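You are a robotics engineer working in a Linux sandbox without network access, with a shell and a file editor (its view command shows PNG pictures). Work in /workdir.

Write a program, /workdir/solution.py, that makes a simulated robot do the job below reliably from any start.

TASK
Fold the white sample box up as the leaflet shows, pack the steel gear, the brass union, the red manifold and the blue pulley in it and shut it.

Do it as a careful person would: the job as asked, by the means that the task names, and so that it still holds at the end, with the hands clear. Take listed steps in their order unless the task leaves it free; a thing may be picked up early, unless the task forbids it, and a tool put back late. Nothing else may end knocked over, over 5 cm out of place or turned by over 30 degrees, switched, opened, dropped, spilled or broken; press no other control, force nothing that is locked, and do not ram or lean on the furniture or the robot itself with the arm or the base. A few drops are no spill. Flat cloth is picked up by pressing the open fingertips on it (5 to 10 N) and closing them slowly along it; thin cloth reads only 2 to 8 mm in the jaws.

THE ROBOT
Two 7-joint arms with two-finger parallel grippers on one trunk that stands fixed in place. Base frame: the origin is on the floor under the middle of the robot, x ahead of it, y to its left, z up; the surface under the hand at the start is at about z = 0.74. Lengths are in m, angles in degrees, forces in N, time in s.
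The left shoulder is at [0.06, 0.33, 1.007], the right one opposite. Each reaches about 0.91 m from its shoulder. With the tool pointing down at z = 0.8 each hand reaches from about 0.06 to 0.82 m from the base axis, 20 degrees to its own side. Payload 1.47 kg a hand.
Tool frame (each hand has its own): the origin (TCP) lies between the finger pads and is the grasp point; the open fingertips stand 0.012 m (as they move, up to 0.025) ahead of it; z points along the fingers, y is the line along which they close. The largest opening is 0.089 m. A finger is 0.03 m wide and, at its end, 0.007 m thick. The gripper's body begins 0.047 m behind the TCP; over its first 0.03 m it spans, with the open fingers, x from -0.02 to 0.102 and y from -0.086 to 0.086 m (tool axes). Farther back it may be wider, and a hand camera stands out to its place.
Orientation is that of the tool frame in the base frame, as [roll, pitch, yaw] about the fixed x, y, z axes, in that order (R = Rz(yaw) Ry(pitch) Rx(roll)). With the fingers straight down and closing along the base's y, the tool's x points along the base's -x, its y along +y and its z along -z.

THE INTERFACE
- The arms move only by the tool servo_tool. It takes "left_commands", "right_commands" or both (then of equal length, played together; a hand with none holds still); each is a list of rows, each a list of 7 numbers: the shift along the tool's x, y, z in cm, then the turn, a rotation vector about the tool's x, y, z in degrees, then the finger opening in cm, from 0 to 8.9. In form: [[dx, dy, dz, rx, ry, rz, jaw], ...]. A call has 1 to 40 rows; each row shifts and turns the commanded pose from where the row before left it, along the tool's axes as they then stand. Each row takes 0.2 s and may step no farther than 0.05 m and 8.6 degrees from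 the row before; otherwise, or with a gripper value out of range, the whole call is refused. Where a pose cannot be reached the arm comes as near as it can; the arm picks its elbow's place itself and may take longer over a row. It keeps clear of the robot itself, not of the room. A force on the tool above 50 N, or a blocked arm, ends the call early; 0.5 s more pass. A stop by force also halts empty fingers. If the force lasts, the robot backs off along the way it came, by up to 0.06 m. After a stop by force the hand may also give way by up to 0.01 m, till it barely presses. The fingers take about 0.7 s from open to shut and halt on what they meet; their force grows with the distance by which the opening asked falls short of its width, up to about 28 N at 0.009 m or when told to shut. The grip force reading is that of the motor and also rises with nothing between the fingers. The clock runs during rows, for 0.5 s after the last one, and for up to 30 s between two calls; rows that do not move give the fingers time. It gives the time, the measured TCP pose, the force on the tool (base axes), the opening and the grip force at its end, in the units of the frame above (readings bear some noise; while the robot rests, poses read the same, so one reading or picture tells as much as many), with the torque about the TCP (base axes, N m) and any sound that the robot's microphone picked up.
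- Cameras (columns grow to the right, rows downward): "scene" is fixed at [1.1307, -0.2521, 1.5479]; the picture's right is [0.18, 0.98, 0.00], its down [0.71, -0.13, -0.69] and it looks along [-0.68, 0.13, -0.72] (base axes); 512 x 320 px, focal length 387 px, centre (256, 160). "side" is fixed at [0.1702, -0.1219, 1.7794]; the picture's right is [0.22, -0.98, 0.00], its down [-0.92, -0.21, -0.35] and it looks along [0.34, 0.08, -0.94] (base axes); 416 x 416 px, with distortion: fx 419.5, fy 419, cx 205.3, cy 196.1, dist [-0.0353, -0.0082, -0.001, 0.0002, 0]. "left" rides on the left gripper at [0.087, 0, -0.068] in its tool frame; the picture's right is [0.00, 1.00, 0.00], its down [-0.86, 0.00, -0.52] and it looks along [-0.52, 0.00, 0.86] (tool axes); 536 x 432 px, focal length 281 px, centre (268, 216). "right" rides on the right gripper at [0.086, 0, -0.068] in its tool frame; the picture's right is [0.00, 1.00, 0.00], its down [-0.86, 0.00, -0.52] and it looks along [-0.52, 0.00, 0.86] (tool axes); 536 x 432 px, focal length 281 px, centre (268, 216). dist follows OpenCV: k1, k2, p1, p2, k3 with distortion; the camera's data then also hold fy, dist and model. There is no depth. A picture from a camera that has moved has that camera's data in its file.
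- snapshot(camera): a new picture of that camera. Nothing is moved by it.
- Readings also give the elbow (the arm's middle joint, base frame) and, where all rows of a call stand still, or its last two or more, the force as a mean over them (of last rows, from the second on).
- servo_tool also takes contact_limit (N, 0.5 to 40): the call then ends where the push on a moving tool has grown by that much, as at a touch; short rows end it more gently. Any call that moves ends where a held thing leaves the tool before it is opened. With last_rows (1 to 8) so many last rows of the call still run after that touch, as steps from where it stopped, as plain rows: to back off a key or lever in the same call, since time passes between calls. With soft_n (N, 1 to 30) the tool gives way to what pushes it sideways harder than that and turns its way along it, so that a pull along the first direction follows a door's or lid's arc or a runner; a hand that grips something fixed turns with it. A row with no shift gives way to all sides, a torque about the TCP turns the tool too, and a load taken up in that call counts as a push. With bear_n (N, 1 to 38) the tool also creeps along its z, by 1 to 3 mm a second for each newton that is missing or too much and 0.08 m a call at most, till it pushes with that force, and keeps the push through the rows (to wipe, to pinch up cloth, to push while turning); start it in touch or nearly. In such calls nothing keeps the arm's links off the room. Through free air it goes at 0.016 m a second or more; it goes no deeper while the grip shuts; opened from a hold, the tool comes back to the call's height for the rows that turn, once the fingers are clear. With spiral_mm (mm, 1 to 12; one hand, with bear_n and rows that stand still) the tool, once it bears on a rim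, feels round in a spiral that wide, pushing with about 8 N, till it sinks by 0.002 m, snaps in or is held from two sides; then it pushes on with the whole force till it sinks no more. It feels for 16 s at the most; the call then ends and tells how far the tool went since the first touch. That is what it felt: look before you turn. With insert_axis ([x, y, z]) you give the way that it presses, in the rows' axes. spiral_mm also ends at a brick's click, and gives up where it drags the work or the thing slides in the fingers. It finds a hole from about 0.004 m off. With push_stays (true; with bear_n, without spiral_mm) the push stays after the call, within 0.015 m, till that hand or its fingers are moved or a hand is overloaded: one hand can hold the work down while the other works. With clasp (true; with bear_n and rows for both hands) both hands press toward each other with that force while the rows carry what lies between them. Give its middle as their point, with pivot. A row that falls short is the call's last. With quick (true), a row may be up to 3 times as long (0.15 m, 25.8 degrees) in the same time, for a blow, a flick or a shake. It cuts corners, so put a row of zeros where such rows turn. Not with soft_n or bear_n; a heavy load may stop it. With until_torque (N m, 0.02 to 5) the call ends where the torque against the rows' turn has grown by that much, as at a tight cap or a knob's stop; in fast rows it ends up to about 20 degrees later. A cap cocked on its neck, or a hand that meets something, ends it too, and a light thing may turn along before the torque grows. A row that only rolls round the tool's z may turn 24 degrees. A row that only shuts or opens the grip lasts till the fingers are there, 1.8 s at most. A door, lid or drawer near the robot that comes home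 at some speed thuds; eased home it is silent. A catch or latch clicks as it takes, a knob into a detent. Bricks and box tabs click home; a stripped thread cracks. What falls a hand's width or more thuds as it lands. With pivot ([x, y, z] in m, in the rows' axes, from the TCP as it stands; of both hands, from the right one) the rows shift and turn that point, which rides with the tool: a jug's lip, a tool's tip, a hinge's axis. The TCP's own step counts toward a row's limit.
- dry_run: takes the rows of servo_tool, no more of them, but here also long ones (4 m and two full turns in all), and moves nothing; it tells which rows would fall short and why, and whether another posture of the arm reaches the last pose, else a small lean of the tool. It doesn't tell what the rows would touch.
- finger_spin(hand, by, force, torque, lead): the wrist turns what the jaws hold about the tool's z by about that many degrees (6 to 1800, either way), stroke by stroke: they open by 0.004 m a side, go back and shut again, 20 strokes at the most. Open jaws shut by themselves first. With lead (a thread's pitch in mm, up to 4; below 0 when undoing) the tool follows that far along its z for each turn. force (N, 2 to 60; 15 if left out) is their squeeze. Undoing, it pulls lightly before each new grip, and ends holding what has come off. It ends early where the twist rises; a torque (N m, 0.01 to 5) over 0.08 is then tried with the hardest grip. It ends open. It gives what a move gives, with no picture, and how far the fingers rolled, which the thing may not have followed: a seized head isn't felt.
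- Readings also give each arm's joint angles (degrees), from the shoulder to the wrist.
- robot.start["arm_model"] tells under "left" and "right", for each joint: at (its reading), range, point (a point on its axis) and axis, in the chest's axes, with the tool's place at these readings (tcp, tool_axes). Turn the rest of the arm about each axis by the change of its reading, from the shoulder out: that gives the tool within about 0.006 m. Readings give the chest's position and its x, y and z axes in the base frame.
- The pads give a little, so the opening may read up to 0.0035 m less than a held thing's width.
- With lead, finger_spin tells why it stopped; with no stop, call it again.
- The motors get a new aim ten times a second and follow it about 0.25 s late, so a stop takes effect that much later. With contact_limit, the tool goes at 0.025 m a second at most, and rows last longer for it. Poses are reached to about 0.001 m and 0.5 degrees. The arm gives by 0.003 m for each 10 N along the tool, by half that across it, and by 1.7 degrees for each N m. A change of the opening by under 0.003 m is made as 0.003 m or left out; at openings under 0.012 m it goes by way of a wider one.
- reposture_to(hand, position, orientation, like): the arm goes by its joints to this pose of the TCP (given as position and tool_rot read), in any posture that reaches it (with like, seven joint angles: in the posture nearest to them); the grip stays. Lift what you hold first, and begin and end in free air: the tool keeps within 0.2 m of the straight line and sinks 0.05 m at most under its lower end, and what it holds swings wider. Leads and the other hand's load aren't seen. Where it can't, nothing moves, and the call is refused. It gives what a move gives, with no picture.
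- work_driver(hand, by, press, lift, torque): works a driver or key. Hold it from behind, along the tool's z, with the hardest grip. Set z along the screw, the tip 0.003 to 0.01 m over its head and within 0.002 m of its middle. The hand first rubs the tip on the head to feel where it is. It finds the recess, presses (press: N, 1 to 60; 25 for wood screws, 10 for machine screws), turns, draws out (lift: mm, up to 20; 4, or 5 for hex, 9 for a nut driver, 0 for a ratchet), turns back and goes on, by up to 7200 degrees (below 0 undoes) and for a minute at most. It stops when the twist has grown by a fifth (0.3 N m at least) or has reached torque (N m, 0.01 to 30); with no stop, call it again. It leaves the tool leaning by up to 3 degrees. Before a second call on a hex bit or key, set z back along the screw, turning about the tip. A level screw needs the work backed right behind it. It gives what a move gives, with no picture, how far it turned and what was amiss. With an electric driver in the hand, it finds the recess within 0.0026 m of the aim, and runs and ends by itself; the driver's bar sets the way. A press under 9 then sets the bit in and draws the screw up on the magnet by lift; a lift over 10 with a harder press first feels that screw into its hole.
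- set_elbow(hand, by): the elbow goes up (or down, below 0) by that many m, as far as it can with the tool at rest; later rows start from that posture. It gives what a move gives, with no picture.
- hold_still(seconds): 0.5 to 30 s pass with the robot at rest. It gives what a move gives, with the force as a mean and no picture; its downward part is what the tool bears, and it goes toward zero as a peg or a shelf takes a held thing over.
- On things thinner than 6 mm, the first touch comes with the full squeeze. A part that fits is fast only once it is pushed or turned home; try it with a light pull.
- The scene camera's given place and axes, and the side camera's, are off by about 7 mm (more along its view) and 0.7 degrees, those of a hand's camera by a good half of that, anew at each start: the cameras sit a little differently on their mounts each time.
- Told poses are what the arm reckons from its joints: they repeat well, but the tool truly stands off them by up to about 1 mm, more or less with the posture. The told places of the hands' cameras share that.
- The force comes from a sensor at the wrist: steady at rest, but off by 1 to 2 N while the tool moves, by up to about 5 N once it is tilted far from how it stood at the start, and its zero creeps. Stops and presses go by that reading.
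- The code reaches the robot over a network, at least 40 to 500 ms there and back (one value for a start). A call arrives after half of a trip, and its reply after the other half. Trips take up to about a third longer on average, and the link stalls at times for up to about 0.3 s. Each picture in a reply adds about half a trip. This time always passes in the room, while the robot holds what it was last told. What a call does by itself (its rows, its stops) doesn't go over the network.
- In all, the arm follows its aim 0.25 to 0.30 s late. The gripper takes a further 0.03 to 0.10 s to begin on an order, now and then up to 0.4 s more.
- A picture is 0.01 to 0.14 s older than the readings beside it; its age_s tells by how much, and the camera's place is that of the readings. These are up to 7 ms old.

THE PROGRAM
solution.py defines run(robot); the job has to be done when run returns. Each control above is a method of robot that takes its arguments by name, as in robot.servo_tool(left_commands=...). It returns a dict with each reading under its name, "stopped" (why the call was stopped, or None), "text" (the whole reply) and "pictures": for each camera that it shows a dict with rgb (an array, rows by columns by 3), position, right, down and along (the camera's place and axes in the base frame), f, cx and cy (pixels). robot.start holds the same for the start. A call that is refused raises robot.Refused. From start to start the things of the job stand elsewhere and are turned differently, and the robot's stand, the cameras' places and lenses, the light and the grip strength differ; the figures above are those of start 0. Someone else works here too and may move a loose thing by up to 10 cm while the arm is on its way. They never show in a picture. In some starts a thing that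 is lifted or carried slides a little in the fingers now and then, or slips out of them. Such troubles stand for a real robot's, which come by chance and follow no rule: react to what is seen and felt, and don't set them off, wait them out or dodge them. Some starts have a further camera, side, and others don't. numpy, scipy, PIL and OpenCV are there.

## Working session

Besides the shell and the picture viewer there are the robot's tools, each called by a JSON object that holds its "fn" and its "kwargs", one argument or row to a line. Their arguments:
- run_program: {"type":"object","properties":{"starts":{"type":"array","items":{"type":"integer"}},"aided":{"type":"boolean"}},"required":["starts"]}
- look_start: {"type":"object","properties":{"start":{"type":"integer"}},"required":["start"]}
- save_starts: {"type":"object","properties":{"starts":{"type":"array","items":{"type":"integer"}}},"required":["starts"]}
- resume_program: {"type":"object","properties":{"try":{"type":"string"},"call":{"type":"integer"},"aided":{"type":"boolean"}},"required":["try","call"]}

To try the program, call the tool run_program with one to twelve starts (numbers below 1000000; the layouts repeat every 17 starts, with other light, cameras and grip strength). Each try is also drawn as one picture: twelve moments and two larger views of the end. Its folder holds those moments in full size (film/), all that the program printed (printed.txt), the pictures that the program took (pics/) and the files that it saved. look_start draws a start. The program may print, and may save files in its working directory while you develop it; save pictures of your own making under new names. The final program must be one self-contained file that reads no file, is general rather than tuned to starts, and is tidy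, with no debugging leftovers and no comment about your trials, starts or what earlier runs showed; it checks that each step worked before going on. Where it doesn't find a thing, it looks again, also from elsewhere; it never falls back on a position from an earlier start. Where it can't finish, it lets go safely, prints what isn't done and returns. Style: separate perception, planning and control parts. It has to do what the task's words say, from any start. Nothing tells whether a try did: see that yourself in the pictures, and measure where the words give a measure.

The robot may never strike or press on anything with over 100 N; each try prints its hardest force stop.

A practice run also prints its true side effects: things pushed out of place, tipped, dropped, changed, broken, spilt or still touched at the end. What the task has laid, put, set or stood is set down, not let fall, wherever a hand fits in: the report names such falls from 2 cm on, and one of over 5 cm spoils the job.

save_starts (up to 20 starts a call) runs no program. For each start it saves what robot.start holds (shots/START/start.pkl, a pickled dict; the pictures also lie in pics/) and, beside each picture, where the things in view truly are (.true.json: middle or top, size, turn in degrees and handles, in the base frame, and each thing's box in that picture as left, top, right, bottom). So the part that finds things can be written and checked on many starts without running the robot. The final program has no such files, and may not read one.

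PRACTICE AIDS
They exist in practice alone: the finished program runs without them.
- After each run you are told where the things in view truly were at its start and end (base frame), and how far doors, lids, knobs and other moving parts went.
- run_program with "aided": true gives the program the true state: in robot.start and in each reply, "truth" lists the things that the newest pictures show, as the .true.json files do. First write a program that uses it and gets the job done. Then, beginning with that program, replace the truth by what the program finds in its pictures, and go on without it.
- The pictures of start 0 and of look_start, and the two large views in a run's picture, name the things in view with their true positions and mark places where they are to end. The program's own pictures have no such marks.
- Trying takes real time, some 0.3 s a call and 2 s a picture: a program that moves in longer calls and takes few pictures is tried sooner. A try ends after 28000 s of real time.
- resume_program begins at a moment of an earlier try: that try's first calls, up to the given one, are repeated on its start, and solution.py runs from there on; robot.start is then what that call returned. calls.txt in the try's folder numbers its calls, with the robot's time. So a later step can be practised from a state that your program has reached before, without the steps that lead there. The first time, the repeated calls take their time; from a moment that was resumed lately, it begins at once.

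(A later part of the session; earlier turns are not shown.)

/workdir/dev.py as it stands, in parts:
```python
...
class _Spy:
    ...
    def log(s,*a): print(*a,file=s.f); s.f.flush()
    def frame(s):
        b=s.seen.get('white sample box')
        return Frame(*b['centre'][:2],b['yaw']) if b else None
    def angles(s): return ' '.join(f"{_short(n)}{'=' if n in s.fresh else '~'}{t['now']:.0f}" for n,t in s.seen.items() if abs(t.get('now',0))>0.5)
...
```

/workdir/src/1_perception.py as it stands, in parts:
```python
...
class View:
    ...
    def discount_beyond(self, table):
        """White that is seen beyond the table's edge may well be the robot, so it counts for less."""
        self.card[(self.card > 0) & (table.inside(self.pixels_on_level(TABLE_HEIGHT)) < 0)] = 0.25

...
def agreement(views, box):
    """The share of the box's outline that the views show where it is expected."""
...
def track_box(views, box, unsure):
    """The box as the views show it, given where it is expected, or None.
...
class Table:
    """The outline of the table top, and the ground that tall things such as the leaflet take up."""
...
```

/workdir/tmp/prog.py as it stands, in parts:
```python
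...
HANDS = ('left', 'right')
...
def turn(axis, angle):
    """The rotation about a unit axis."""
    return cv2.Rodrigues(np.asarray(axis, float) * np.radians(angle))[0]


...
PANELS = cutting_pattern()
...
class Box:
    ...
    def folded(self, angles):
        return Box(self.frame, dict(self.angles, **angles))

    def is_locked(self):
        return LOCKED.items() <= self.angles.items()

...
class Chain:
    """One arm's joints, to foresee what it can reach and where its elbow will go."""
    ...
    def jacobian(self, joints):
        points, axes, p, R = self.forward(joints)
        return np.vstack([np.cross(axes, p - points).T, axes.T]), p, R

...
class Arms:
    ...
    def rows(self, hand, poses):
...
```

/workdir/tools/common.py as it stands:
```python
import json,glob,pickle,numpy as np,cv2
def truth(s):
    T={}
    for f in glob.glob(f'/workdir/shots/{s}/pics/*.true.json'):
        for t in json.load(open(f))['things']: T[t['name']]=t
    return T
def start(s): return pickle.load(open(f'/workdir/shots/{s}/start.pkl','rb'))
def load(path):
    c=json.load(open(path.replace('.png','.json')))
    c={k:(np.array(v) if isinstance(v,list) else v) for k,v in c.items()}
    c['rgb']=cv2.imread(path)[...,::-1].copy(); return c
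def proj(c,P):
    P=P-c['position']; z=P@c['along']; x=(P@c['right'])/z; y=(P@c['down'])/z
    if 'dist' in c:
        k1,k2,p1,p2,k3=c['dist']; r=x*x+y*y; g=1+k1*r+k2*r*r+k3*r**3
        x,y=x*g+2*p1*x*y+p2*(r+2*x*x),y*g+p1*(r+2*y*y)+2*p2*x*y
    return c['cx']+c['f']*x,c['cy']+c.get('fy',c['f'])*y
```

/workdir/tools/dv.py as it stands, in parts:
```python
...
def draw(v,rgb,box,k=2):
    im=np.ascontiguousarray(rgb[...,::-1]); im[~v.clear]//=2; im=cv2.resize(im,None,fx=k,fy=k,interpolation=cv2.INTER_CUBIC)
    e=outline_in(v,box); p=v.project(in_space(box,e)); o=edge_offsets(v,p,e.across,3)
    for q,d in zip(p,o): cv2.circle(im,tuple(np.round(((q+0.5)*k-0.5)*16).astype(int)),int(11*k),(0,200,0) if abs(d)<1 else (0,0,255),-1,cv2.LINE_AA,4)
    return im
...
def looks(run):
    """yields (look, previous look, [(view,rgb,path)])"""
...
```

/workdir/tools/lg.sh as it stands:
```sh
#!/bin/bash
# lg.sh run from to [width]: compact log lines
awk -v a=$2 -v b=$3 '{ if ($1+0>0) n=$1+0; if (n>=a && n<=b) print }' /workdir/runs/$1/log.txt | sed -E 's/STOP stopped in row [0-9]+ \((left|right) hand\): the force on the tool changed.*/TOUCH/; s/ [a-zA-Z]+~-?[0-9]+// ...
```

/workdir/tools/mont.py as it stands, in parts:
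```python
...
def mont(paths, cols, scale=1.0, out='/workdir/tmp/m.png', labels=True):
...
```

View /workdir/tmp/m.png

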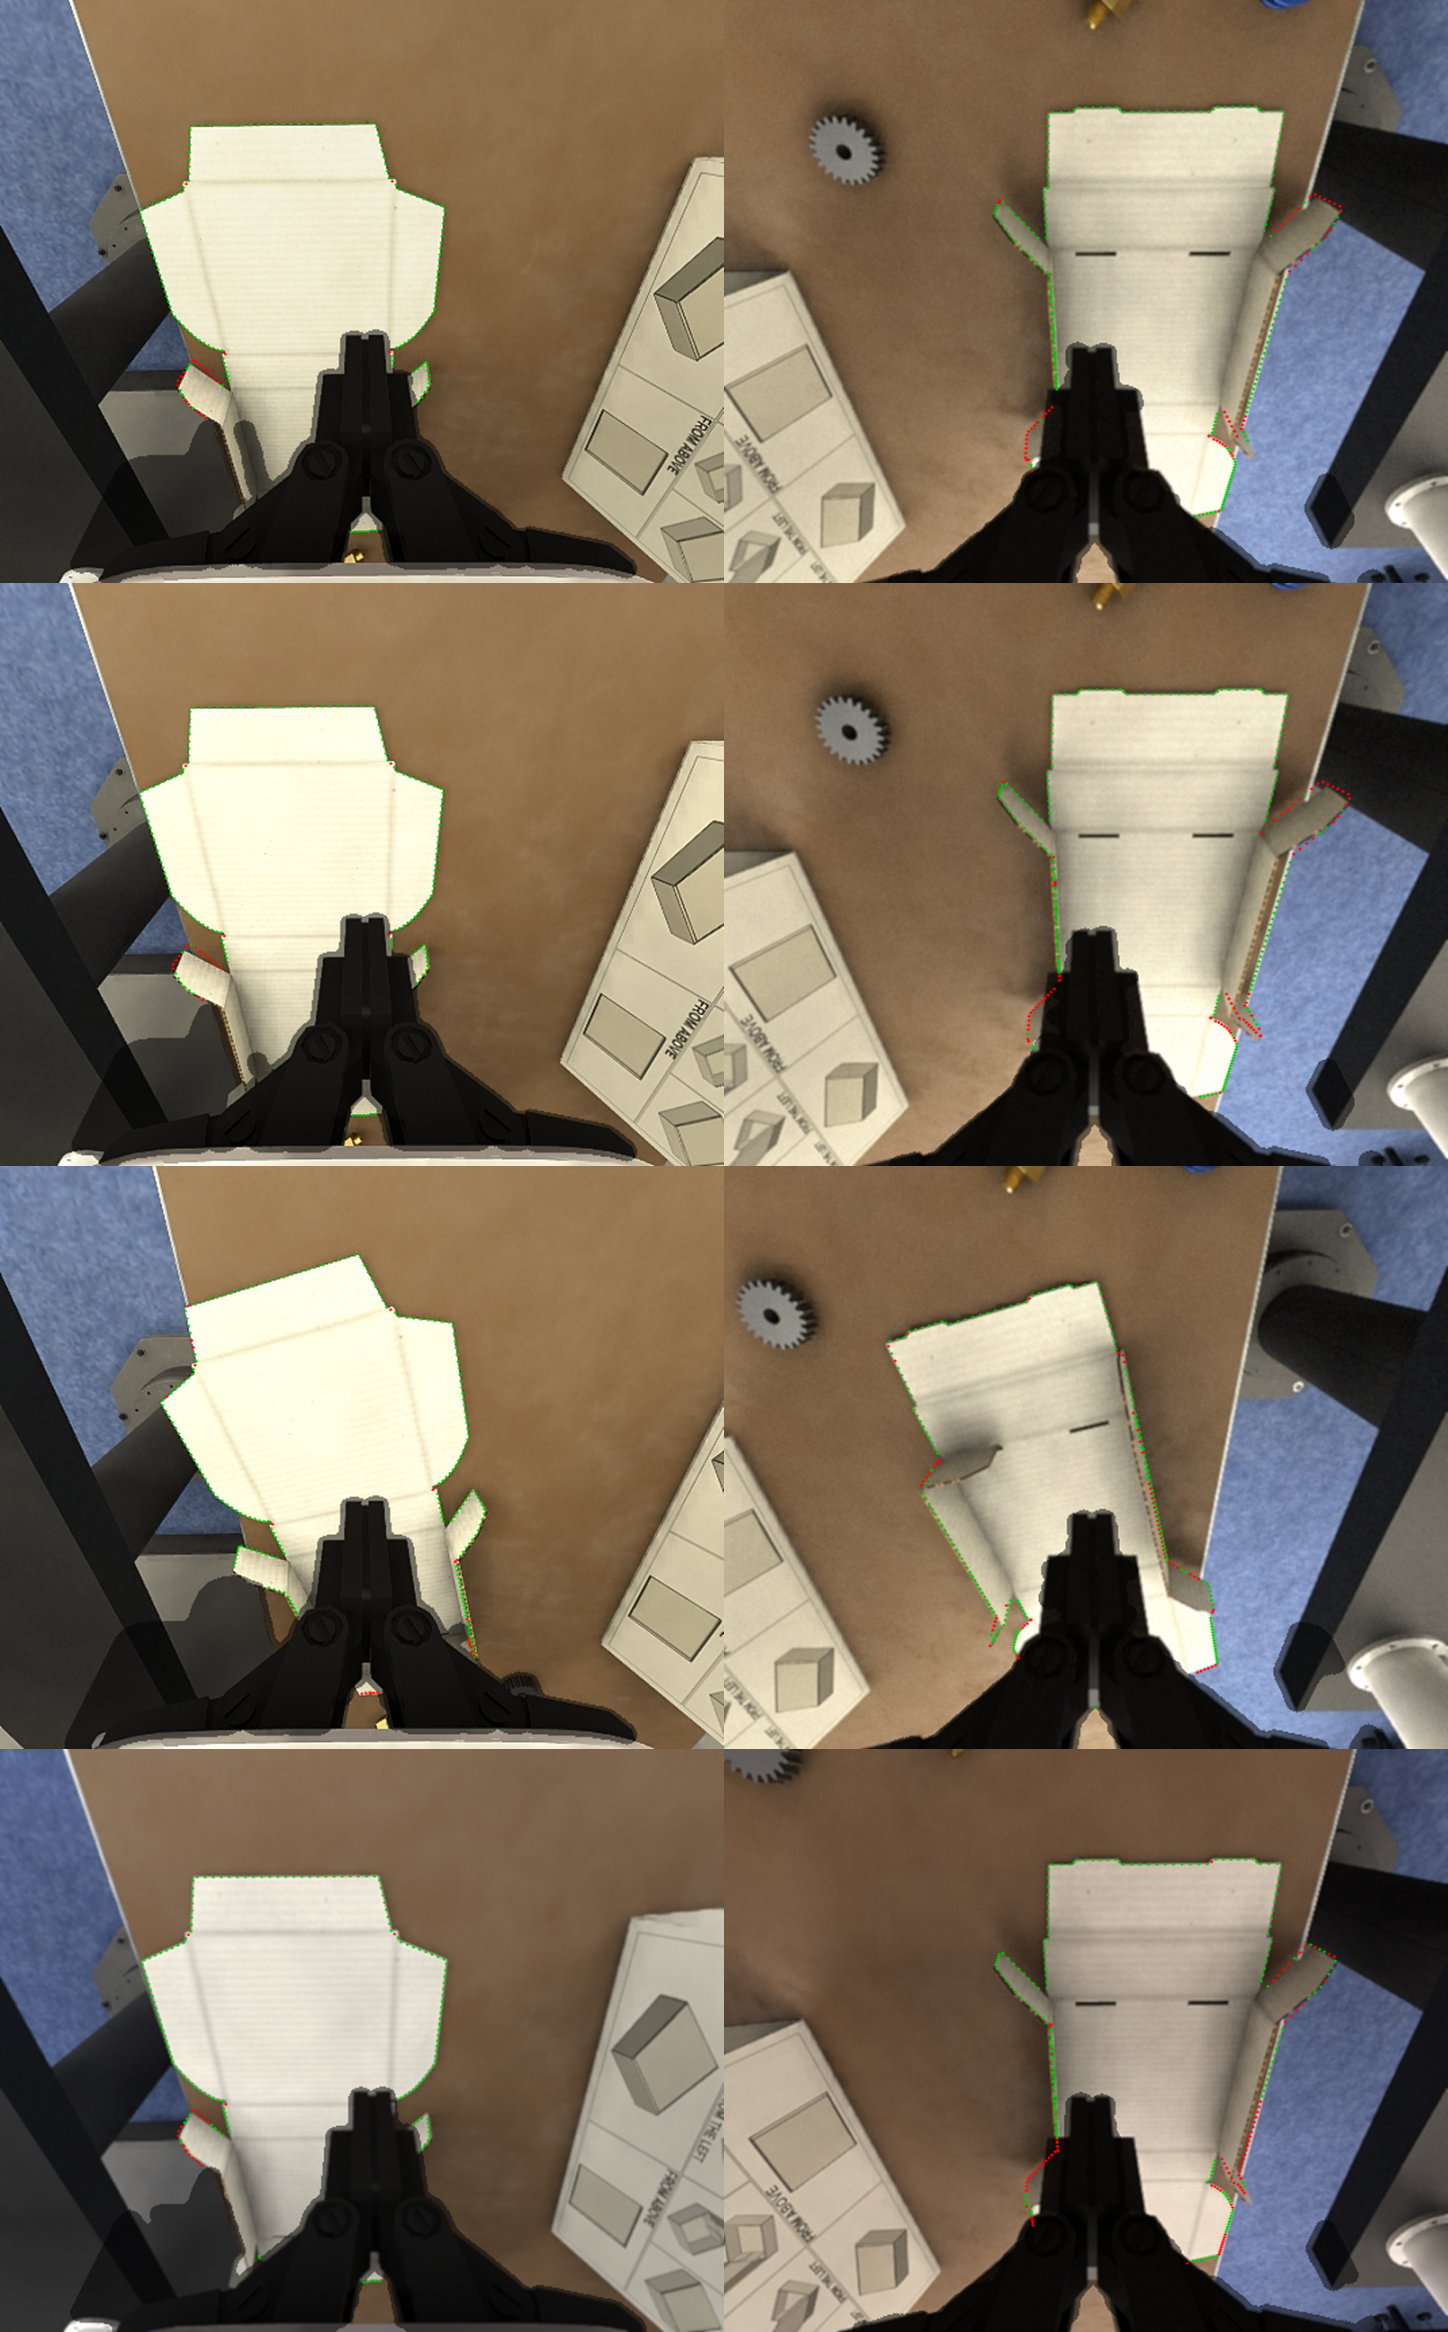

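```bash
cd /workdir; tools/lg.sh 043_start5 151 172 210; echo; tools/lg.sh 043_start4 97 112 210
```

```text
151 337 travel<hover  |l [-0.5 149.7 120.5] F[-0.2 0.1 -0.3] w0 |r [146.7 -211.5 119.7] F[-0.3 0.2 0.0] w0 | 482 40 -1.0 NS=97 NBE=-45 fFE=-39 fBE=-39 
152 339 travel<hover  |l [-0.5 40.3 100.5] F[0.1 -0.2 -0.2] w0 |r [147.0 -101.9 99.8] F[-0.4 -0.3 -0.2] w0 | 482 40 -1.0 NS=97 NFE=-45 NBE=-45 fS=94 fFE=-39 fBE=-39 
   agreement 0.96
155 340 hold<sweep_ears  |l [-0.9 39.2 16.9] F[0.0 -0.4 -0.1] w0 | 482 40 -1.0 NS=97 NFE=-45 NBE=-45 fS=94 fFE=-39 fBE=-39 
156 342 touch<hold_down  |l [-1.0 39.6 8.5] F[-0.2 -0.2 0.5] w0 | 482 40 -1.0 NS=97 NFE=-45 NBE=-45 fS=94 fFE=-39 fBE=-39 TOUCH
157 344 hold_down<hold  |l [-1.2 39.1 8.0] F[-4.4 2.4 15.2] w0 | 483 40 -1.0 NS=97 NFE=-45 NBE=-45 fS=94 fFE=-39 fBE=-39 
158 346 hold_down<hold  |l [-1.1 39.1 8.2] F[-0.4 -0.7 14.6] w0 | 483 40 -1.0 NS=97 NFE=-45 NBE=-45 fS=94 fFE=-39 fBE=-39 
159 347 travel<sweep_ears  |r [145.6 -102.0 96.0] F[-0.4 0.1 0.2] w0 | 483 40 -1.0 NS=97 NFE=-45 NBE=-45 fS=94 fFE=-39 fBE=-39 
160 348 sweep_ears<repeat  |r [145.8 -102.4 15.7] F[0.1 0.3 -0.2] w0 | 483 40 -1.0 NS=97 NBE=-45 fS=94 fFE=-39 fBE=-39 
161 355 sweep_ears<repeat  |r [66.7 -55.0 16.1] F[-1.1 0.3 0.1] w0 | 482 40 -1.0 NS=97 NFE=-45 NBE=-45 fS=87 fFE=165 fBE=-39 
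162 358 sweep_ears<repeat  |r [57.8 -118.1 16.6] F[-0.4 -0.1 -0.3] w0 | 482 40 -1.0 NS=97 NFE=-45 NBE=-45 fS=86 fFE=87 fBE=-39 
163 359 sweep_ears<repeat  |r [57.8 -118.0 96.8] F[-0.2 0.3 -0.1] w0 | 482 40 -1.0 NS=97 NFE=-45 NBE=-45 fS=86 fFE=87 fBE=-39 
164 361 travel<sweep_ears  |r [-146.4 -101.8 96.3] F[-0.2 -0.0 0.3] w0 | 482 40 -1.0 NS=97 NFE=-45 NBE=-45 fS=86 fFE=87 fBE=-39 
165 362 sweep_ears<repeat  |r [-146.2 -102.3 16.8] F[-0.6 0.2 -0.1] w0 | 482 40 -1.0 NS=97 NFE=-45 NBE=-45 fS=86 fFE=87 fBE=-39 
   MOVED white sample box [0.482, 0.04, 0.741] [0.507, 0.059, 0.741] -1.0 13.0
166 369 sweep_ears<repeat  |r [-106.4 -50.2 17.0] F[-0.7 0.3 0.0] w0 | 507 59 13.0 NS=97 NFE=-2 NBE=-45 FW=1 WT=1 IW=1 fS=86 fFE=87 fBE=-39 
167 372 sweep_ears<repeat  |r [-114.5 -111.3 16.0] F[-0.5 0.1 -0.1] w0 | 507 58 14.0 NS=97 NFE=-2 NBE=-45 WT=1 IW=1 fS=86 fFE=87 fBE=-39 
168 373 sweep_ears<repeat  |r [-114.4 -110.4 95.9] F[-0.6 -0.3 -0.3] w0 | 507 58 14.0 NS=97 NFE=-2 NBE=-45 WT=1 IW=1 fS=86 fFE=87 fBE=-39 
169 374 let_go<sweep_ears  |l [-15.5 28.6 99.2] F[0.1 -0.5 -0.6] w0 | 507 58 14.0 NS=97 NFE=-2 NBE=-45 WT=1 IW=1 fS=86 fFE=87 fBE=-39 
170 376 part_hands<sweep_ears  |l [13.5 134.9 119.4] F[-0.1 -0.3 -0.5] w0 |r [-143.1 -216.7 117.0] F[-0.3 0.6 0.1] w0 | 507 58 14.0 NFE=-2 NBE=-45 WT=1 IW=1 fS=86 fBE=-39 
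171 379 travel<views_from  |l [55.2 299.9 218.3] F[-0.3 0.1 -0.2] w0 |r [-65.8 -150.1 217.8] F[-0.4 0.3 0.0] w0 | 507 58 14.0 NS=97 NFE=-2 WT=1 IW=1 fFE=87 fBE=-39 

97 220 hold<sweep_ears  |l [-0.5 42.2 14.5] F[0.0 0.2 0.0] w0 | 480 44 2.0 fBE=-40 fS=95 NBE=-38 NS=94 fFE=-40 
98 221 touch<hold_down  |l [-0.6 42.2 8.6] F[0.0 0.4 0.5] w0 | 480 44 2.0 fBE=-40 fS=95 NBE=-38 NS=94 fFE=-40 TOUCH
99 223 hold_down<hold  |l [-0.7 42.0 8.2] F[-5.6 3.4 15.6] w0 | 481 44 2.0 fBE=-40 fS=95 NBE=-38 NS=94 fFE=-40 
100 225 hold_down<hold  |l [-0.6 42.0 8.4] F[0.2 -1.1 13.9] w0 | 481 44 2.0 fBE=-40 fS=95 NBE=-38 NS=94 fFE=-40 
101 226 travel<sweep_ears  |r [144.9 -101.7 96.6] F[0.1 -0.2 0.0] w0 | 481 44 2.0 fBE=-40 fS=95 NBE=-38 NS=94 fFE=-40 
102 228 sweep_ears<repeat  |r [144.3 -101.8 16.7] F[0.4 -0.2 -0.5] w0 | 481 44 2.0 fBE=-40 fS=95 NBE=-38 NS=94 fFE=-40 
103 234 sweep_ears<repeat  |r [66.2 -54.3 16.8] F[-0.5 -0.1 -0.4] w0 | 480 45 1.0 fBE=-40 fS=87 NBE=-38 NS=94 fFE=166 NFE=-38 
104 237 sweep_ears<repeat  |r [59.0 -117.6 16.5] F[0.1 0.1 -0.2] w0 | 480 45 1.0 fBE=-40 fS=87 NBE=-38 NS=94 fFE=88 NFE=-38 
105 239 sweep_ears<repeat  |r [59.6 -118.1 96.2] F[0.1 0.2 -0.1] w0 | 480 45 1.0 fBE=-40 fS=87 NBE=-38 NS=94 fFE=88 
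106 242 travel<sweep_ears  |r [-145.1 -104.3 95.9] F[-0.1 0.2 -0.2] w0 | 480 45 1.0 fBE=-40 fS=87 NBE=-38 NS=94 fFE=88 NFE=-38 
107 243 sweep_ears<repeat  |r [-144.9 -104.2 16.4] F[-0.2 0.3 0.1] w0 | 480 45 1.0 fBE=-40 fS=87 NBE=-38 NS=94 fFE=88 NFE=-38 
108 249 sweep_ears<repeat  |r [-65.3 -55.7 16.4] F[0.5 -0.1 0.0] w0 | 480 45 1.0 fBE=-40 fS=87 NBE=-38 NS=86 fFE=88 NFE=164 
109 252 sweep_ears<repeat  |r [-55.4 -119.4 16.5] F[0.1 0.1 -0.4] w0 | 480 45 1.0 fBE=-40 fS=87 NBE=-38 NS=86 fFE=88 NFE=87 
110 254 sweep_ears<repeat  |r [-55.8 -118.6 96.8] F[0.2 0.4 0.1] w0 | 480 45 1.0 fBE=-40 fS=87 NBE=-38 NS=86 fFE=88 NFE=87 
111 256 let_go<sweep_ears  |l [-1.5 42.5 99.8] F[-0.2 0.2 -0.2] w0 | 480 45 1.0 fBE=-40 fS=87 NBE=-38 NS=86 fFE=88 NFE=87 
112 257 part_hands<sweep_ears  |l [-3.5 152.1 120.2] F[0.3 0.2 -0.5] w0 |r [-54.1 -229.4 116.4] F[0.1 0.1 -0.1] w0 | 480 45 1.0 fBE=-40 NBE=-38 NFE=87 
```

```bash
cd /workdir; cat > tmp/fitc2.py <<'EOF'
import re,glob,pickle,numpy as np,sys
sys.path.insert(0,'/workdir/tmp')
from prog import *
from scipy.optimize import nnls
np.set_printoptions(precision=1,suppress=True)
st=pickle.load(open('/workdir/shots/0/start.pkl','rb'))
chains={h:Chain(h,st['arm_model'][h],np.array(st['chest position'])) for h in HANDS}
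D=pickle.load(open('/workdir/tmp/D.pkl','rb'))
for n in (4,7):
  A=[];y=[]
  for h,q,d,dF,_,jaw in D:
    J,p,R=chains[h].jacobian(q); Jv=J[:3,:n]
    A.append(np.array([Jv@Jv.T@dF,dF]).T); y.append(d)
  A=np.vstack(A); y=np.concatenate(y); c,_=nnls(A,y); print(n,c*1e6,(y-A@c).std()*1000)
def C(h,q):
    Jv=chains[h].jacobian(np.array(q))[0][:3]; return c[0]*Jv@Jv.T+c[1]*np.eye(3)
for run in sorted(glob.glob('/workdir/runs/043_*'))[:5]+['/workdir/runs/042_start17']:
    q={e[0]:e for e in pickle.load(open(run+'/dev.pkl','rb'))['q']}; prev=None; out=[]
    for l in open(run+'/log.txt'):
        m=re.match(r'(\d+) \d+ hold_down<',l)
        if not m: continue
        n=int(m.group(1)); yaw=float(re.search(r'\| -?\d+ -?\d+ (-?[\d.]+)',l).group(1)); h,f=re.findall(r'\|([lr]) \[[^]]*\] F\[([^]]*)\]',l)[0]; h={'l':'left','r':'right'}[h]
        F=turn(Z,yaw)@np.array(f.split(),float); rows=np.array(q[n][3][h+'_commands']); R=Rotation.from_euler('xyz',q[n][2][h][1],degrees=True).as_matrix(); by=R@rows[:,:3].sum(0)*10
        if h=='right' and ('blocked' in l or F[2]>25):
            lag=1000*C(h,q[n][2][h][3])@(prev if 'blocked' in l else F)
            out.append('%d %s F%s by%s lag%s %.1f %.1f'%(n,'BLOCK' if 'blocked' in l else 'ok',F,by,lag,np.linalg.norm(lag),np.linalg.norm(lag-by) if 'blocked' in l else 0))
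        prev=F
    print(run); print('\n'.join(out[:6]))
EOF
tools/py tmp/fitc2.py
```

```text
4 [1106.3  240.6] 0.5035216964932886
7 [1076.4  233.8] 0.4844200190849613
/workdir/runs/043_start0
270 ok F[ -6.6 -10.7  33.3] by[0. 0. 0.] lag[ 5.1  5.4 28.8] 29.7 0.0
271 ok F[-5.2 -2.7 34.6] by[ 0.2 -6.  -0.3] lag[ 4.2 11.1 33. ] 35.1 0.0
272 ok F[-5.3 -0.7 34.1] by[ 1.  -1.7 -0.1] lag[ 3.3 12.4 33.1] 35.5 0.0
293 ok F[ -5.8 -11.9  34. ] by[0. 0. 0.] lag[ 5.9  4.6 28.8] 29.8 0.0
294 ok F[-4.2 -2.3 33.7] by[ 0.7 -6.  -0.2] lag[ 4.3 10.7 32. ] 34.0 0.0
295 ok F[-5.5 -0.8 33.8] by[ 1.5 -1.4 -0.1] lag[ 2.6 12.1 32.2] 34.5 0.0
/workdir/runs/043_start1
214 ok F[ -7.2 -11.7  33.6] by[0. 0. 0.] lag[ 4.5  5.5 29.5] 30.3 0.0
215 ok F[-4.4 -2.2 33.9] by[-0.1 -6.  -0.3] lag[ 4.4 11.3 33.6] 35.7 0.0
216 ok F[-5.4 -1.4 33.9] by[ 1.4 -1.2 -0. ] lag[ 3.  12.2 33.6] 35.9 0.0
244 ok F[ -9.  -10.1  33.4] by[0. 0. 0.] lag[ 3.4  5.1 31.1] 31.7 0.0
245 BLOCK F[-0.9 -1.6  2.4] by[-6.  -5.6 -0.6] lag[ 3.3  5.3 31. ] 31.6 34.6
257 ok F[-8.9 -9.6 32.5] by[0. 0. 0.] lag[ 3.7  4.3 30.6] 31.1 0.0
/workdir/runs/043_start10

/workdir/runs/043_start11
216 ok F[ -5.7 -11.1  33.1] by[0. 0. 0.] lag[ 4.5  5.1 27.6] 28.4 0.0
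217 ok F[-4.5 -2.8 34.2] by[ 0.7 -6.  -0.2] lag[ 3.3 10.6 31.6] 33.5 0.0
218 ok F[-5.1 -1.8 34.1] by[ 1.4 -1.7 -0.1] lag[ 2.3 11.3 31.7] 33.7 0.0
248 ok F[-8.1 -9.3 32.2] by[0. 0. 0.] lag[ 3.1  6.  30.7] 31.5 0.0
249 BLOCK F[-1.5 -0.8  3.4] by[-6.  -4.9 -0.5] lag[ 3.3  6.  30.7] 31.4 34.3
261 ok F[-8.8 -9.9 33. ] by[0. 0. 0.] lag[ 3.2  5.7 31.5] 32.2 0.0
/workdir/runs/043_start15
232 ok F[ -4.6 -11.4  33.3] by[0. 0. 0.] lag[ 5.5  4.8 27.9] 28.8 0.0
233 ok F[-4.2 -3.4 34.4] by[ 1.2 -6.  -0.3] lag[ 3.5 10.4 31.7] 33.5 0.0
234 ok F[-5.3 -0.9 33.7] by[ 1.5 -2.7 -0.1] lag[ 1.3 12.2 31.5] 33.9 0.0
264 ok F[-8.1 -9.8 33.3] by[0. 0. 0.] lag[ 2.5  5.4 28.7] 29.3 0.0
265 ok F[ 2.4  0.5 34. ] by[-6.  -4.5 -0.4] lag[ 8.2  9.3 34.3] 36.4 0.0
266 BLOCK F[-0.3 -0.8  2. ] by[-2.4  1.2 -0.1] lag[ 8.2  9.2 34.2] 36.4 36.8
/workdir/runs/042_start17
242 ok F[-8.1 -6.3 33.2] by[0. 0. 0.] lag[ 1.9  9.  29. ] 30.4 0.0
275 ok F[-0.9 -7.7 33.4] by[0. 0. 0.] lag[10.4  4.3 32. ] 33.9 0.0
306 ok F[-2.2 -7.9 34.1] by[0. 0. 0.] lag[ 9.5  4.4 32. ] 33.7 0.0
337 ok F[ -4.8 -10.7  33.4] by[0. 0. 0.] lag[ 7.2  3.8 28.6] 29.7 0.0
367 ok F[-1.9  1.1 33.3] by[0. 0. 0.] lag[ 6.4  7.6 21.1] 23.3 0.0
388 ok F[-2.3  1.5 31.1] by[0. 0. 0.] lag[ 6.5  8.1 22. ] 24.3 0.0
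```

```bash
cd /workdir; grep -n "slid off" runs/043_start0/log.txt; awk '/pry</ || /## /' runs/043_start0/log.txt | sed -E 's/STOP stopped in row [0-9]+ \((left|right) hand\): the force on the tool changed.*/TOUCH/; s/ [a-zA-Z]+~-?[0-9]+//g; s/ o[0-9-]+ s([0-9]+)//g' | cut -c1-150 | sed -n 6,48p; echo; awk '/pry</ || /## /' runs/043_start4/log.txt | sed -E 's/STOP stopped in row [0-9]+ \((left|right) hand\): the force on the tool changed.*/TOUCH/; s/ [a-zA-Z]+~-?[0-9]+//g; s/ o[0-9-]+ s([0-9]+)//g' | cut -c1-150 | sed -n 6,20p
```

```text
62:## folding the far side: the pad slid off the edge of the far side
88:## folding the far side: the pad slid off the edge of the far side
320:## folding the far wing: the pad slid off the edge of the far wing
## look 476 41 -0.6 err 0.6 -0.8 0.4 
41 92 pry<crease  |r [124.6 20.5 11.6] F[0.0 0.0 -0.2] w50 H[-6 1 33] | 477 41 -1.0  
43 95 pry<crease  |r [116.3 20.3 3.6] F[6.8 1.4 1.0] w51 H[-6 1 33] | 477 41 -1.0  
44 96 pry<crease  |r [115.8 20.0 4.2] F[11.0 4.2 -0.1] w52 H[-6 1 33] | 477 41 -1.0 fS=1 
45 97 pry<crease  |r [115.2 19.8 8.9] F[10.8 2.9 -1.3] w52 H[-7 1 33] | 477 41 -1.0 fS=6 
46 99 pry<crease  |r [114.3 19.3 16.0] F[11.6 3.2 -2.1] w52 H[-7 1 33] | 476 41 -1.0 fS=14 
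47 100 pry<crease  |r [103.0 19.9 24.4] F[-0.1 -0.0 -0.3] w50 H[-7 0 33] | 476 41 -1.0  
48 102 pry<crease  |r [113.1 20.1 67.3] F[-0.2 -0.1 -0.1] w50 H[-7 1 33] | 476 40 -1.0  
## folding the far side: the pad slid off the edge of the far side
## look 476 40 -1.2 err -0.4 -0.7 -0.2 fS -0/~0 fBE -1/~0 fFE -1/0
64 132 pry<crease  |r [124.7 21.2 12.8] F[-0.2 0.1 -0.3] w50 H[-6 0 33] | 477 40 -1.0  
66 135 pry<crease  |r [116.7 19.5 3.5] F[6.3 1.3 0.2] w51 H[-6 -1 32] | 477 40 -1.0  
67 136 pry<crease  |r [116.3 19.6 4.6] F[9.1 2.4 -0.1] w51 H[-6 -1 33] | 477 40 -1.0 fS=1 
68 137 pry<crease  |r [115.6 19.5 10.2] F[9.6 2.6 -1.3] w51 H[-6 -1 33] | 477 40 -1.0 fS=8 
69 140 pry<crease  |r [108.5 20.2 16.3] F[-0.2 -0.0 -0.2] w50 H[-6 -1 32] | 477 40 -1.0  
70 141 pry<crease  |r [118.7 21.1 66.9] F[-0.1 -0.1 -0.3] w50 H[-5 -1 32] | 477 40 -1.0  
## folding the far side: the pad slid off the edge of the far side
## look 477 40 -1.5 err -0.1 -1.2 -0.5 fS -0/~0 fBE -1/~0 fFE -1/0
85 168 pry<crease  |r [125.3 21.2 12.0] F[-0.4 -0.0 0.0] w50 H[-7 0 33] | 478 40 -2.0  
87 171 pry<crease  |r [115.8 20.5 3.5] F[4.2 1.2 2.5] w51 H[-7 0 33] | 478 40 -2.0  
88 172 pry<crease  |r [114.9 20.7 4.6] F[11.1 3.4 0.5] w52 H[-7 0 33] | 478 40 -2.0 fS=1 
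89 173 pry<crease  |r [114.8 20.6 5.7] F[13.0 3.9 0.4] w52 H[-7 0 34] | 478 40 -2.0 fS=2 
90 175 pry<crease  |r [115.1 19.9 10.0] F[13.1 3.0 -0.6] w52 H[-8 -1 34] | 477 40 -2.0 fS=8 
91 176 pry<crease  |r [113.8 19.0 16.6] F[13.0 2.3 -1.1] w52 H[-8 -2 34] | 476 40 -2.0 fS=15 
92 178 pry<crease  |r [109.6 18.9 26.5] F[13.2 2.5 1.0] w52 H[-8 -2 34] | 476 40 -2.0 fS=27 
93 179 pry<crease  |r [103.6 19.0 35.5] F[12.8 1.7 4.0] w53 H[-8 -2 33] | 476 40 -2.0 fS=39 
94 180 pry<crease  |r [97.8 18.8 41.0] F[12.8 0.9 7.3] w53 H[-8 -2 34] | 476 40 -2.0 fS=48 
95 182 pry<crease  |r [108.1 19.1 68.2] F[-0.2 0.3 0.1] w50 H[-7 -2 33] | 476 40 -2.0 fS=20 
## look 476 39 -2.4 err 0.4 -0.6 -0.4 fS 95/95 fBE -40/~-40 fFE -40/-40
120 235 pry<crease  |r [-127.9 21.9 10.6] F[0.4 0.0 -0.2] w50 H[4 -1 34] | 478 39 -2.0 fS=95 fBE=-40 fFE=-40 
122 238 pry<crease  |r [-116.7 21.9 3.7] F[-3.8 -1.6 5.1] w51 H[4 -1 34] | 478 39 -2.0 fS=95 fBE=-40 fFE=-40 
123 239 pry<crease  |r [-116.0 22.2 3.8] F[-9.4 -1.7 6.3] w52 H[4 -1 33] | 478 39 -2.0 fS=95 fBE=-40 fFE=-40 
124 241 pry<crease  |r [-115.9 22.2 5.8] F[-8.4 0.7 -0.7] w52 H[4 -1 33] | 478 39 -2.0 fS=95 NS=2 fBE=-40 fFE=-40 
125 242 pry<crease  |r [-114.7 22.2 12.2] F[-11.8 0.6 -1.6] w52 H[4 -1 33] | 478 39 -2.0 fS=95 NS=9 fBE=-40 fFE=-40 
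126 243 pry<crease  |r [-111.1 22.1 22.2] F[-13.3 0.8 -0.5] w52 H[5 -1 33] | 478 39 -2.0 fS=95 NS=21 fBE=-40 fFE=-40 
127 245 pry<crease  |r [-105.9 21.7 33.3] F[-14.0 -1.2 3.7] w53 H[6 -2 34] | 479 39 -2.0 fS=95 NS=35 fBE=-40 fFE=-40 
128 247 pry<crease  |r [-97.7 22.1 42.3] F[-11.9 -2.4 6.7] w52 H[6 -2 34] | 479 39 -2.0 fS=95 NS=49 fBE=-40 fFE=-40 
129 248 pry<crease  |r [-107.3 21.5 67.5] F[0.4 0.0 -0.1] w50 H[5 -1 35] | 479 39 -2.0 fS=95 NS=21 fBE=-40 fFE=-40 
## look 478 39 -2.3 err 0.5 -0.6 -0.3 fS 95/95 fBE -39/~-40 fFE -40/-40 NS 94/94 NBE -36/~-38 NFE -37/-38
## look 479 40 -2.4 err 0.6 -0.4 -0.4 fS 87/~86 fBE -40/~-40 fFE 79/87 NS 87/86 NBE -36/~-38 NFE 84/88
## look 480 40 -2.3 err 0.8 -0.9 -0.3 fS 88/88 fBE 82/~82 fFE 80/87 NS 87/87 NBE 83/~85 NFE 84/88
195 389 pry<lock_front  |r [-2.9 -190.0 11.8] F[-0.2 -0.0 -0.2] w50 H[-3 4 36] | 482 40 -2.0 fS=88 NS=87 fBE=82 NBE=85 WT=1 fFE=87 NFE=88 
197 393 pry<lock_front  |r [-1.3 -177.4 3.9] F[0.6 -7.0 6.5] w51 H[-2 4 35] | 482 39 -2.0 fS=88 NS=87 fBE=82 NBE=85 WT=1 fFE=87 NFE=88 

## look 479 43 2.3 err 0.0 -0.5 0.3 
41 101 pry<crease  |r [125.7 19.3 11.5] F[0.6 0.6 0.0] w50 H[-7 -1 35] | 480 43 2.0  
43 104 pry<crease  |r [115.6 20.4 4.1] F[6.7 1.8 0.0] w52 H[-6 -1 35] | 480 43 2.0  
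44 106 pry<crease  |r [114.8 20.2 4.3] F[10.9 3.3 -0.4] w53 H[-7 -1 35] | 480 43 2.0  
45 107 pry<crease  |r [114.3 20.2 10.0] F[10.3 3.2 -1.3] w53 H[-7 -2 34] | 480 43 2.0 fS=7 
46 109 pry<crease  |r [112.7 19.8 16.8] F[11.4 2.6 -1.6] w53 H[-7 -1 35] | 480 43 2.0 fS=15 
47 110 pry<crease  |r [107.8 19.8 28.6] F[10.8 2.3 0.5] w53 H[-7 -1 35] | 480 43 2.0 fS=29 
48 112 pry<crease  |r [100.8 19.8 37.9] F[10.3 1.3 2.8] w53 H[-7 -2 35] | 480 43 2.0 fS=42 
49 114 pry<crease  |r [93.4 19.6 44.5] F[10.1 0.1 5.0] w53 H[-7 -2 35] | 480 43 2.0 fS=54 
50 116 pry<crease  |r [103.7 19.9 68.4] F[0.1 0.3 -0.3] w50 H[-6 -2 34] | 480 43 2.0 fS=23 
## look 479 43 1.8 err 0.3 -1.0 -0.2 fS 95/95 fBE -40/~-40 fFE -40/-40
73 167 pry<crease  |r [-128.6 19.8 10.7] F[-0.2 0.2 -0.6] w50 H[5 -2 33] | 481 43 2.0 fBE=-40 fS=95 fFE=-40 
75 171 pry<crease  |r [-117.5 22.1 4.4] F[-4.8 -0.1 4.5] w51 H[5 -2 33] | 481 43 2.0 fBE=-40 fS=95 fFE=-40 
76 172 pry<crease  |r [-116.6 22.1 4.3] F[-9.0 -1.1 6.7] w52 H[5 -2 33] | 481 43 2.0 fBE=-40 fS=95 fFE=-40 
77 173 pry<crease  |r [-116.6 22.2 6.3] F[-8.8 1.2 -0.9] w52 H[5 -2 33] | 481 43 2.0 fBE=-40 fS=95 NS=2 fFE=-40 
```

```bash
cd /workdir; nproc; cat > tools/evl.py <<'EOF'
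"""Re-runs track_box on all stored looks: evl.py 'glob' -> angle and pose errors"""
import os; os.environ['OMP_NUM_THREADS']='1'; os.environ['OPENBLAS_NUM_THREADS']='1'
from dv import *
from multiprocessing import Pool
cv2.setNumThreads(1)
def one(run):
    out=[]; table=None
    for k,(L,prev,vs) in enumerate(looks(run)):
        V=[v for v,_,_ in vs]
        if k==0: table=Table(V,L['box']); continue
        if len(V)<2: continue
        V=V[-2:]
        for v in V: v.discount_beyond(table)
        a=L['args']; exp=(a[0] if a else {}) or {}; unsure=a[1] if len(a)>1 else ()
        T=L['truth']; base=prev['box'].folded({n:T0['now'] for n,T0 in prev['truth'].items() if n in PANELS and 'now' in T0 and abs(T0['now']-prev['box'].angles[n])>8 and not prev['box'].is_locked()})
        b=track_box(V,base.folded(exp),unsure)
        if b is None: out.append((run,k,None,None,None)); continue
        t=T['white sample box']; d=1000*np.linalg.norm(b.frame.origin[:2]-t['centre'][:2])
        names={n for c in unsure for n in c[0]}
        out.append((run,k,d,agreement(V,b),{n:(b.angles[n],T[n]['now']) for n in names if n in T}))
    return out
if __name__=='__main__':
    runs=[p.split('/')[-2] for p in sorted(glob.glob(f'/workdir/runs/{sys.argv[1]}/dev.pkl'))]
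    R=[o for r in Pool(int(os.cpu_count())).map(one,runs,1) for o in r]; E={}
    for run,k,d,ag,A in R:
        if d is None: print(run,k,'LOST'); continue
        bad={n:(round(e),round(t)) for n,(e,t) in A.items() if abs(e-t)>(12 if 'ear' in n or n in('wall top','inner wall') else 4)}
        if bad or d>3.5 or ag<0.8: print(run,k,'d %.1f ag %.2f'%(d,ag),bad)
        for n,(e,t) in A.items(): E.setdefault(n,[]).append(e-t)
    print(len(R),'looks; d mean %.2f'%np.mean([r[2] for r in R if r[2] is not None]))
    for n,e in E.items(): print('%s n%d %.1f±%.1f;'%(n,len(e),np.median(e),np.std(e)),end=' ')
EOF
time tools/py tools/evl.py '04[23]_*'
```

```text
2
042_start13 23 d 0.6 ag 0.76 {}
042_start8 8 d 0.4 ag 0.99 {'inner wall': (32, 48), 'wall top': (70, 56)}
042_start8 9 d 0.6 ag 0.98 {'inner wall': (32, 48), 'wall top': (70, 56)}
042_start8 10 d 0.6 ag 0.97 {'inner wall': (32, 48), 'wall top': (70, 56)}
042_start8 11 d 0.1 ag 0.97 {'inner wall': (32, 48), 'wall top': (70, 56)}
042_start9 11 d 1.2 ag 0.76 {}
042_start9 12 d 1.3 ag 0.80 {}
043_start10 6 d 2.5 ag 0.97 {'near front ear': (84, 3)}
043_start10 7 d 1.7 ag 0.94 {'near back ear': (84, 2)}
043_start10 8 d 2.7 ag 0.95 {'near front ear': (90, 3)}
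043_start10 9 d 2.0 ag 0.94 {'near front ear': (90, 3)}
043_start10 10 d 2.3 ag 0.94 {'near front ear': (90, 3)}
043_start10 11 d 2.2 ag 0.94 {'near front ear': (90, 3)}
043_start10 12 d 2.1 ag 0.94 {'near front ear': (90, 3)}
043_start11 13 d 2.8 ag 0.78 {}
043_start15 10 d 0.8 ag 0.80 {}
043_start2 11 d 0.3 ag 0.72 {}
043_start3 13 d 1.4 ag 0.72 {}
043_start3 15 d 1.6 ag 0.73 {}
043_start3 17 d 2.0 ag 0.78 {}
043_start5 6 d 0.5 ag 0.87 {'near side': (85, 97)}
043_start5 8 d 1.3 ag 0.95 {'near front ear': (84, -2)}
043_start5 9 d 0.2 ag 0.98 {'near back ear': (84, -4)}
043_start5 10 d 1.4 ag 0.95 {'near front ear': (90, -2)}
043_start5 11 d 1.2 ag 0.93 {'near front ear': (90, -2)}
043_start5 12 d 1.3 ag 0.94 {'near front ear': (90, -2)}
043_start5 13 d 1.3 ag 0.94 {'near front ear': (90, -2)}
043_start5 14 d 0.9 ag 0.95 {'near front ear': (90, -2)}
043_start7 18 d 1.3 ag 0.80 {}
043_start7 19 d 5.4 ag 0.93 {}
043_start8 5 d 0.6 ag 0.95 {'near front ear': (75, 88)}
257 looks; d mean 1.05
far side n35 0.2±0.3; far back ear n35 0.4±1.7; far front ear n54 -0.4±3.8; near back ear n39 0.4±19.1; near side n39 0.1±2.8; near front ear n58 -0.5±36.4; far wing n13 0.2±0.3; near wing n49 -3.9±3.4; flap n6 1.0±2.3; back wall n11 0.2±0.9; lid n11 -1.4±1.7; inner wall n15 -8.5±7.8; front wall n15 0.6±1.1; wall top n15 3.7±7.2; 
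real	1m39.429s
user	3m3.680s
sys	0m3.081s
```

```bash
cd /workdir; cat > tmp/a.py <<'EOF'
from dv import *
ims=[]
for run,k,i in (('043_start5',9,-2),('043_start5',9,-1),('043_start10',7,-2),('043_start10',7,-1),('043_start4',6,-2),('043_start4',6,-1)):
    L,prev,vs=list(looks(run))[k]; v,rgb,p=vs[i]
    im=np.ascontiguousarray(rgb[...,::-1]); m=im.copy(); m[v.card>0]=(255,255,255); m[v.card<0]//=3
    ims.append(np.vstack([im[130:330,120:420],m[130:330,120:420]]))
mont(ims,3,1.7)
EOF
tools/py tmp/a.py
```

```text
(no output)
```

View /workdir/tmp/m.png

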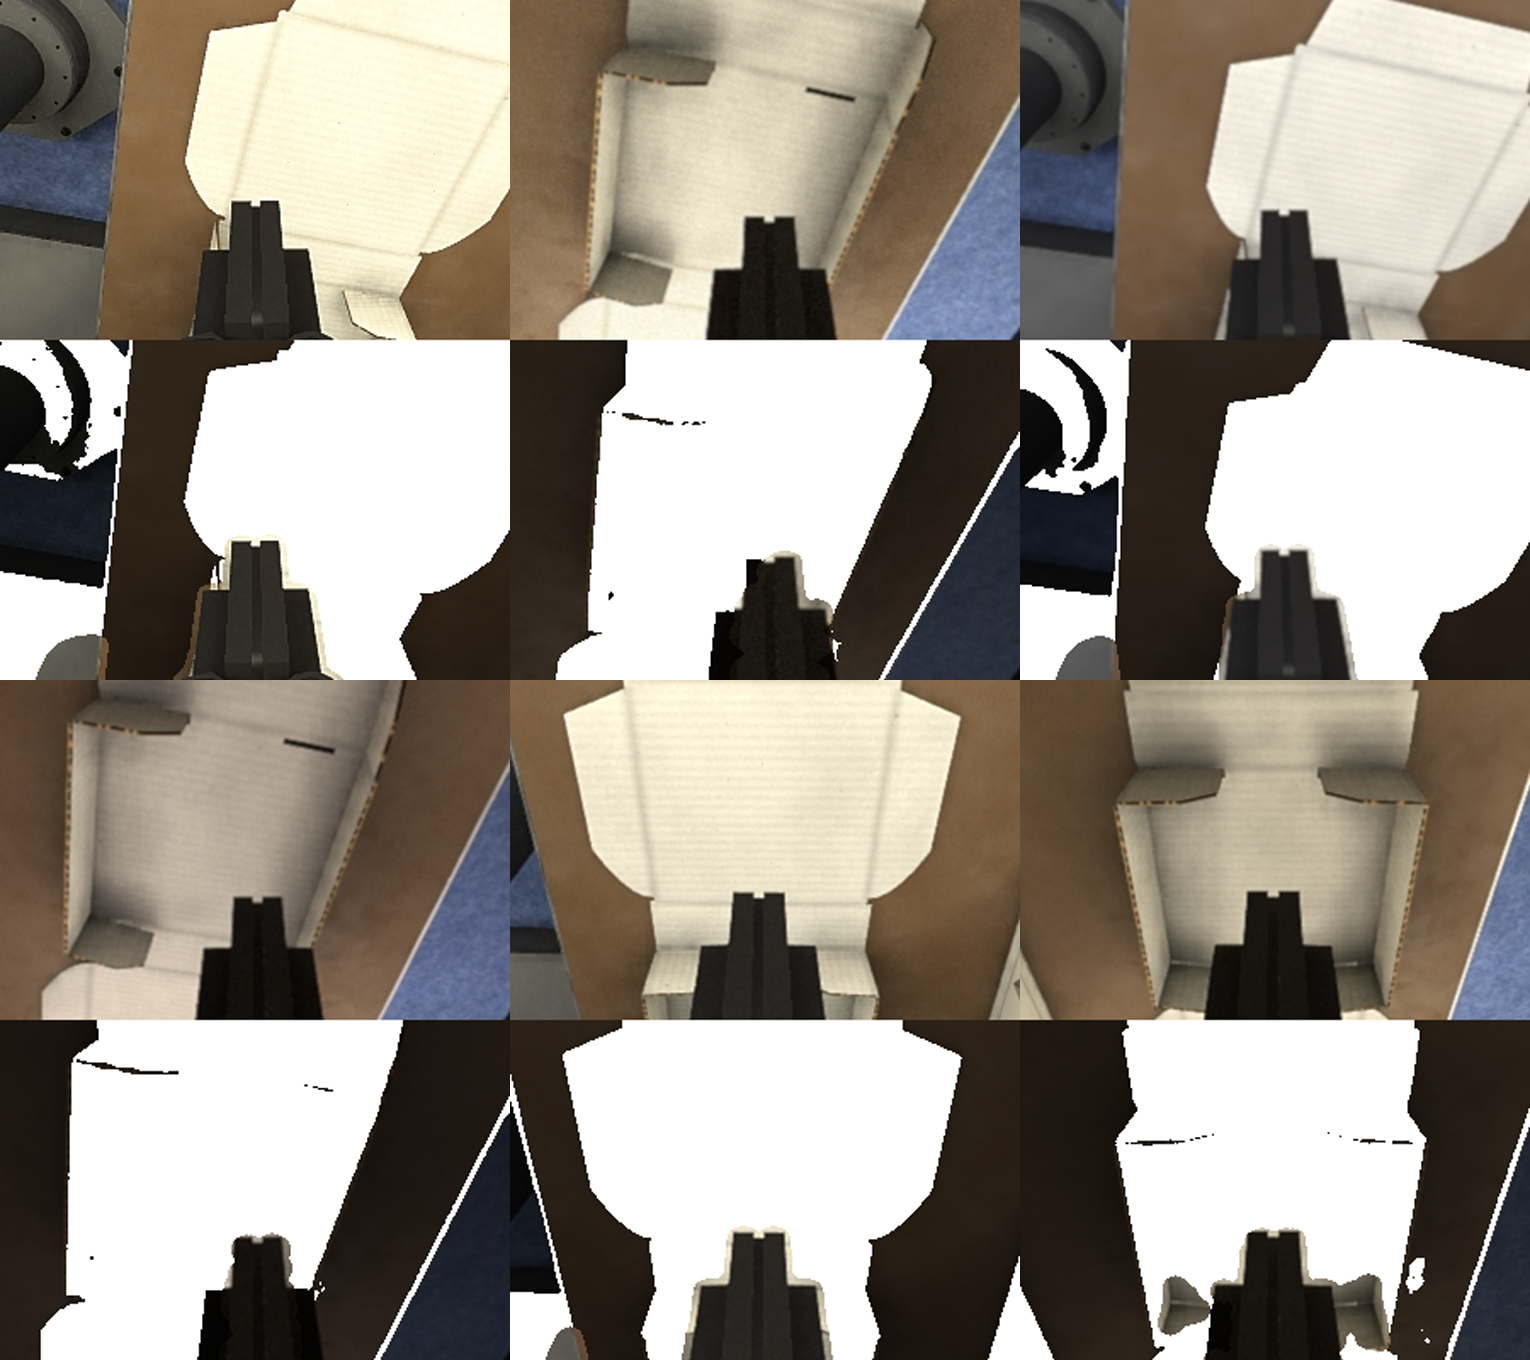

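```bash
cd /workdir; cat > tmp/a.py <<'EOF'
from dv import *
ims=[]
for run,k in (('043_start2',11),('043_start3',13),('042_start9',11)):
    L,prev,vs=list(looks(run))[k]; print(run,len(vs),{n:round(a) for n,a in L['angles'].items() if a})
    for v,rgb,p in vs[-2:]: ims.append(draw(v,rgb,L['box'],1.5))
mont(ims,2,0.85)
EOF
tools/py tmp/a.py
```

```text
043_start2 4 {'front wall': 90, 'wall top': 90, 'inner wall': 90, 'far side': 90, 'far wing': 98, 'far back ear': 83, 'far front ear': 90, 'near side': 90, 'near wing': -7, 'near back ear': 82, 'near front ear': 90}
043_start3 4 {'front wall': 90, 'wall top': 90, 'inner wall': 90, 'far side': 90, 'far wing': 99, 'far back ear': 82, 'far front ear': 90, 'near side': 90, 'near wing': -7, 'near back ear': 83, 'near front ear': 90}
042_start9 4 {'front wall': 90, 'wall top': 90, 'inner wall': 90, 'far side': 90, 'far wing': 98, 'far back ear': 82, 'far front ear': 90, 'near side': 90, 'near wing': 15, 'near back ear': 82, 'near front ear': 90}
```

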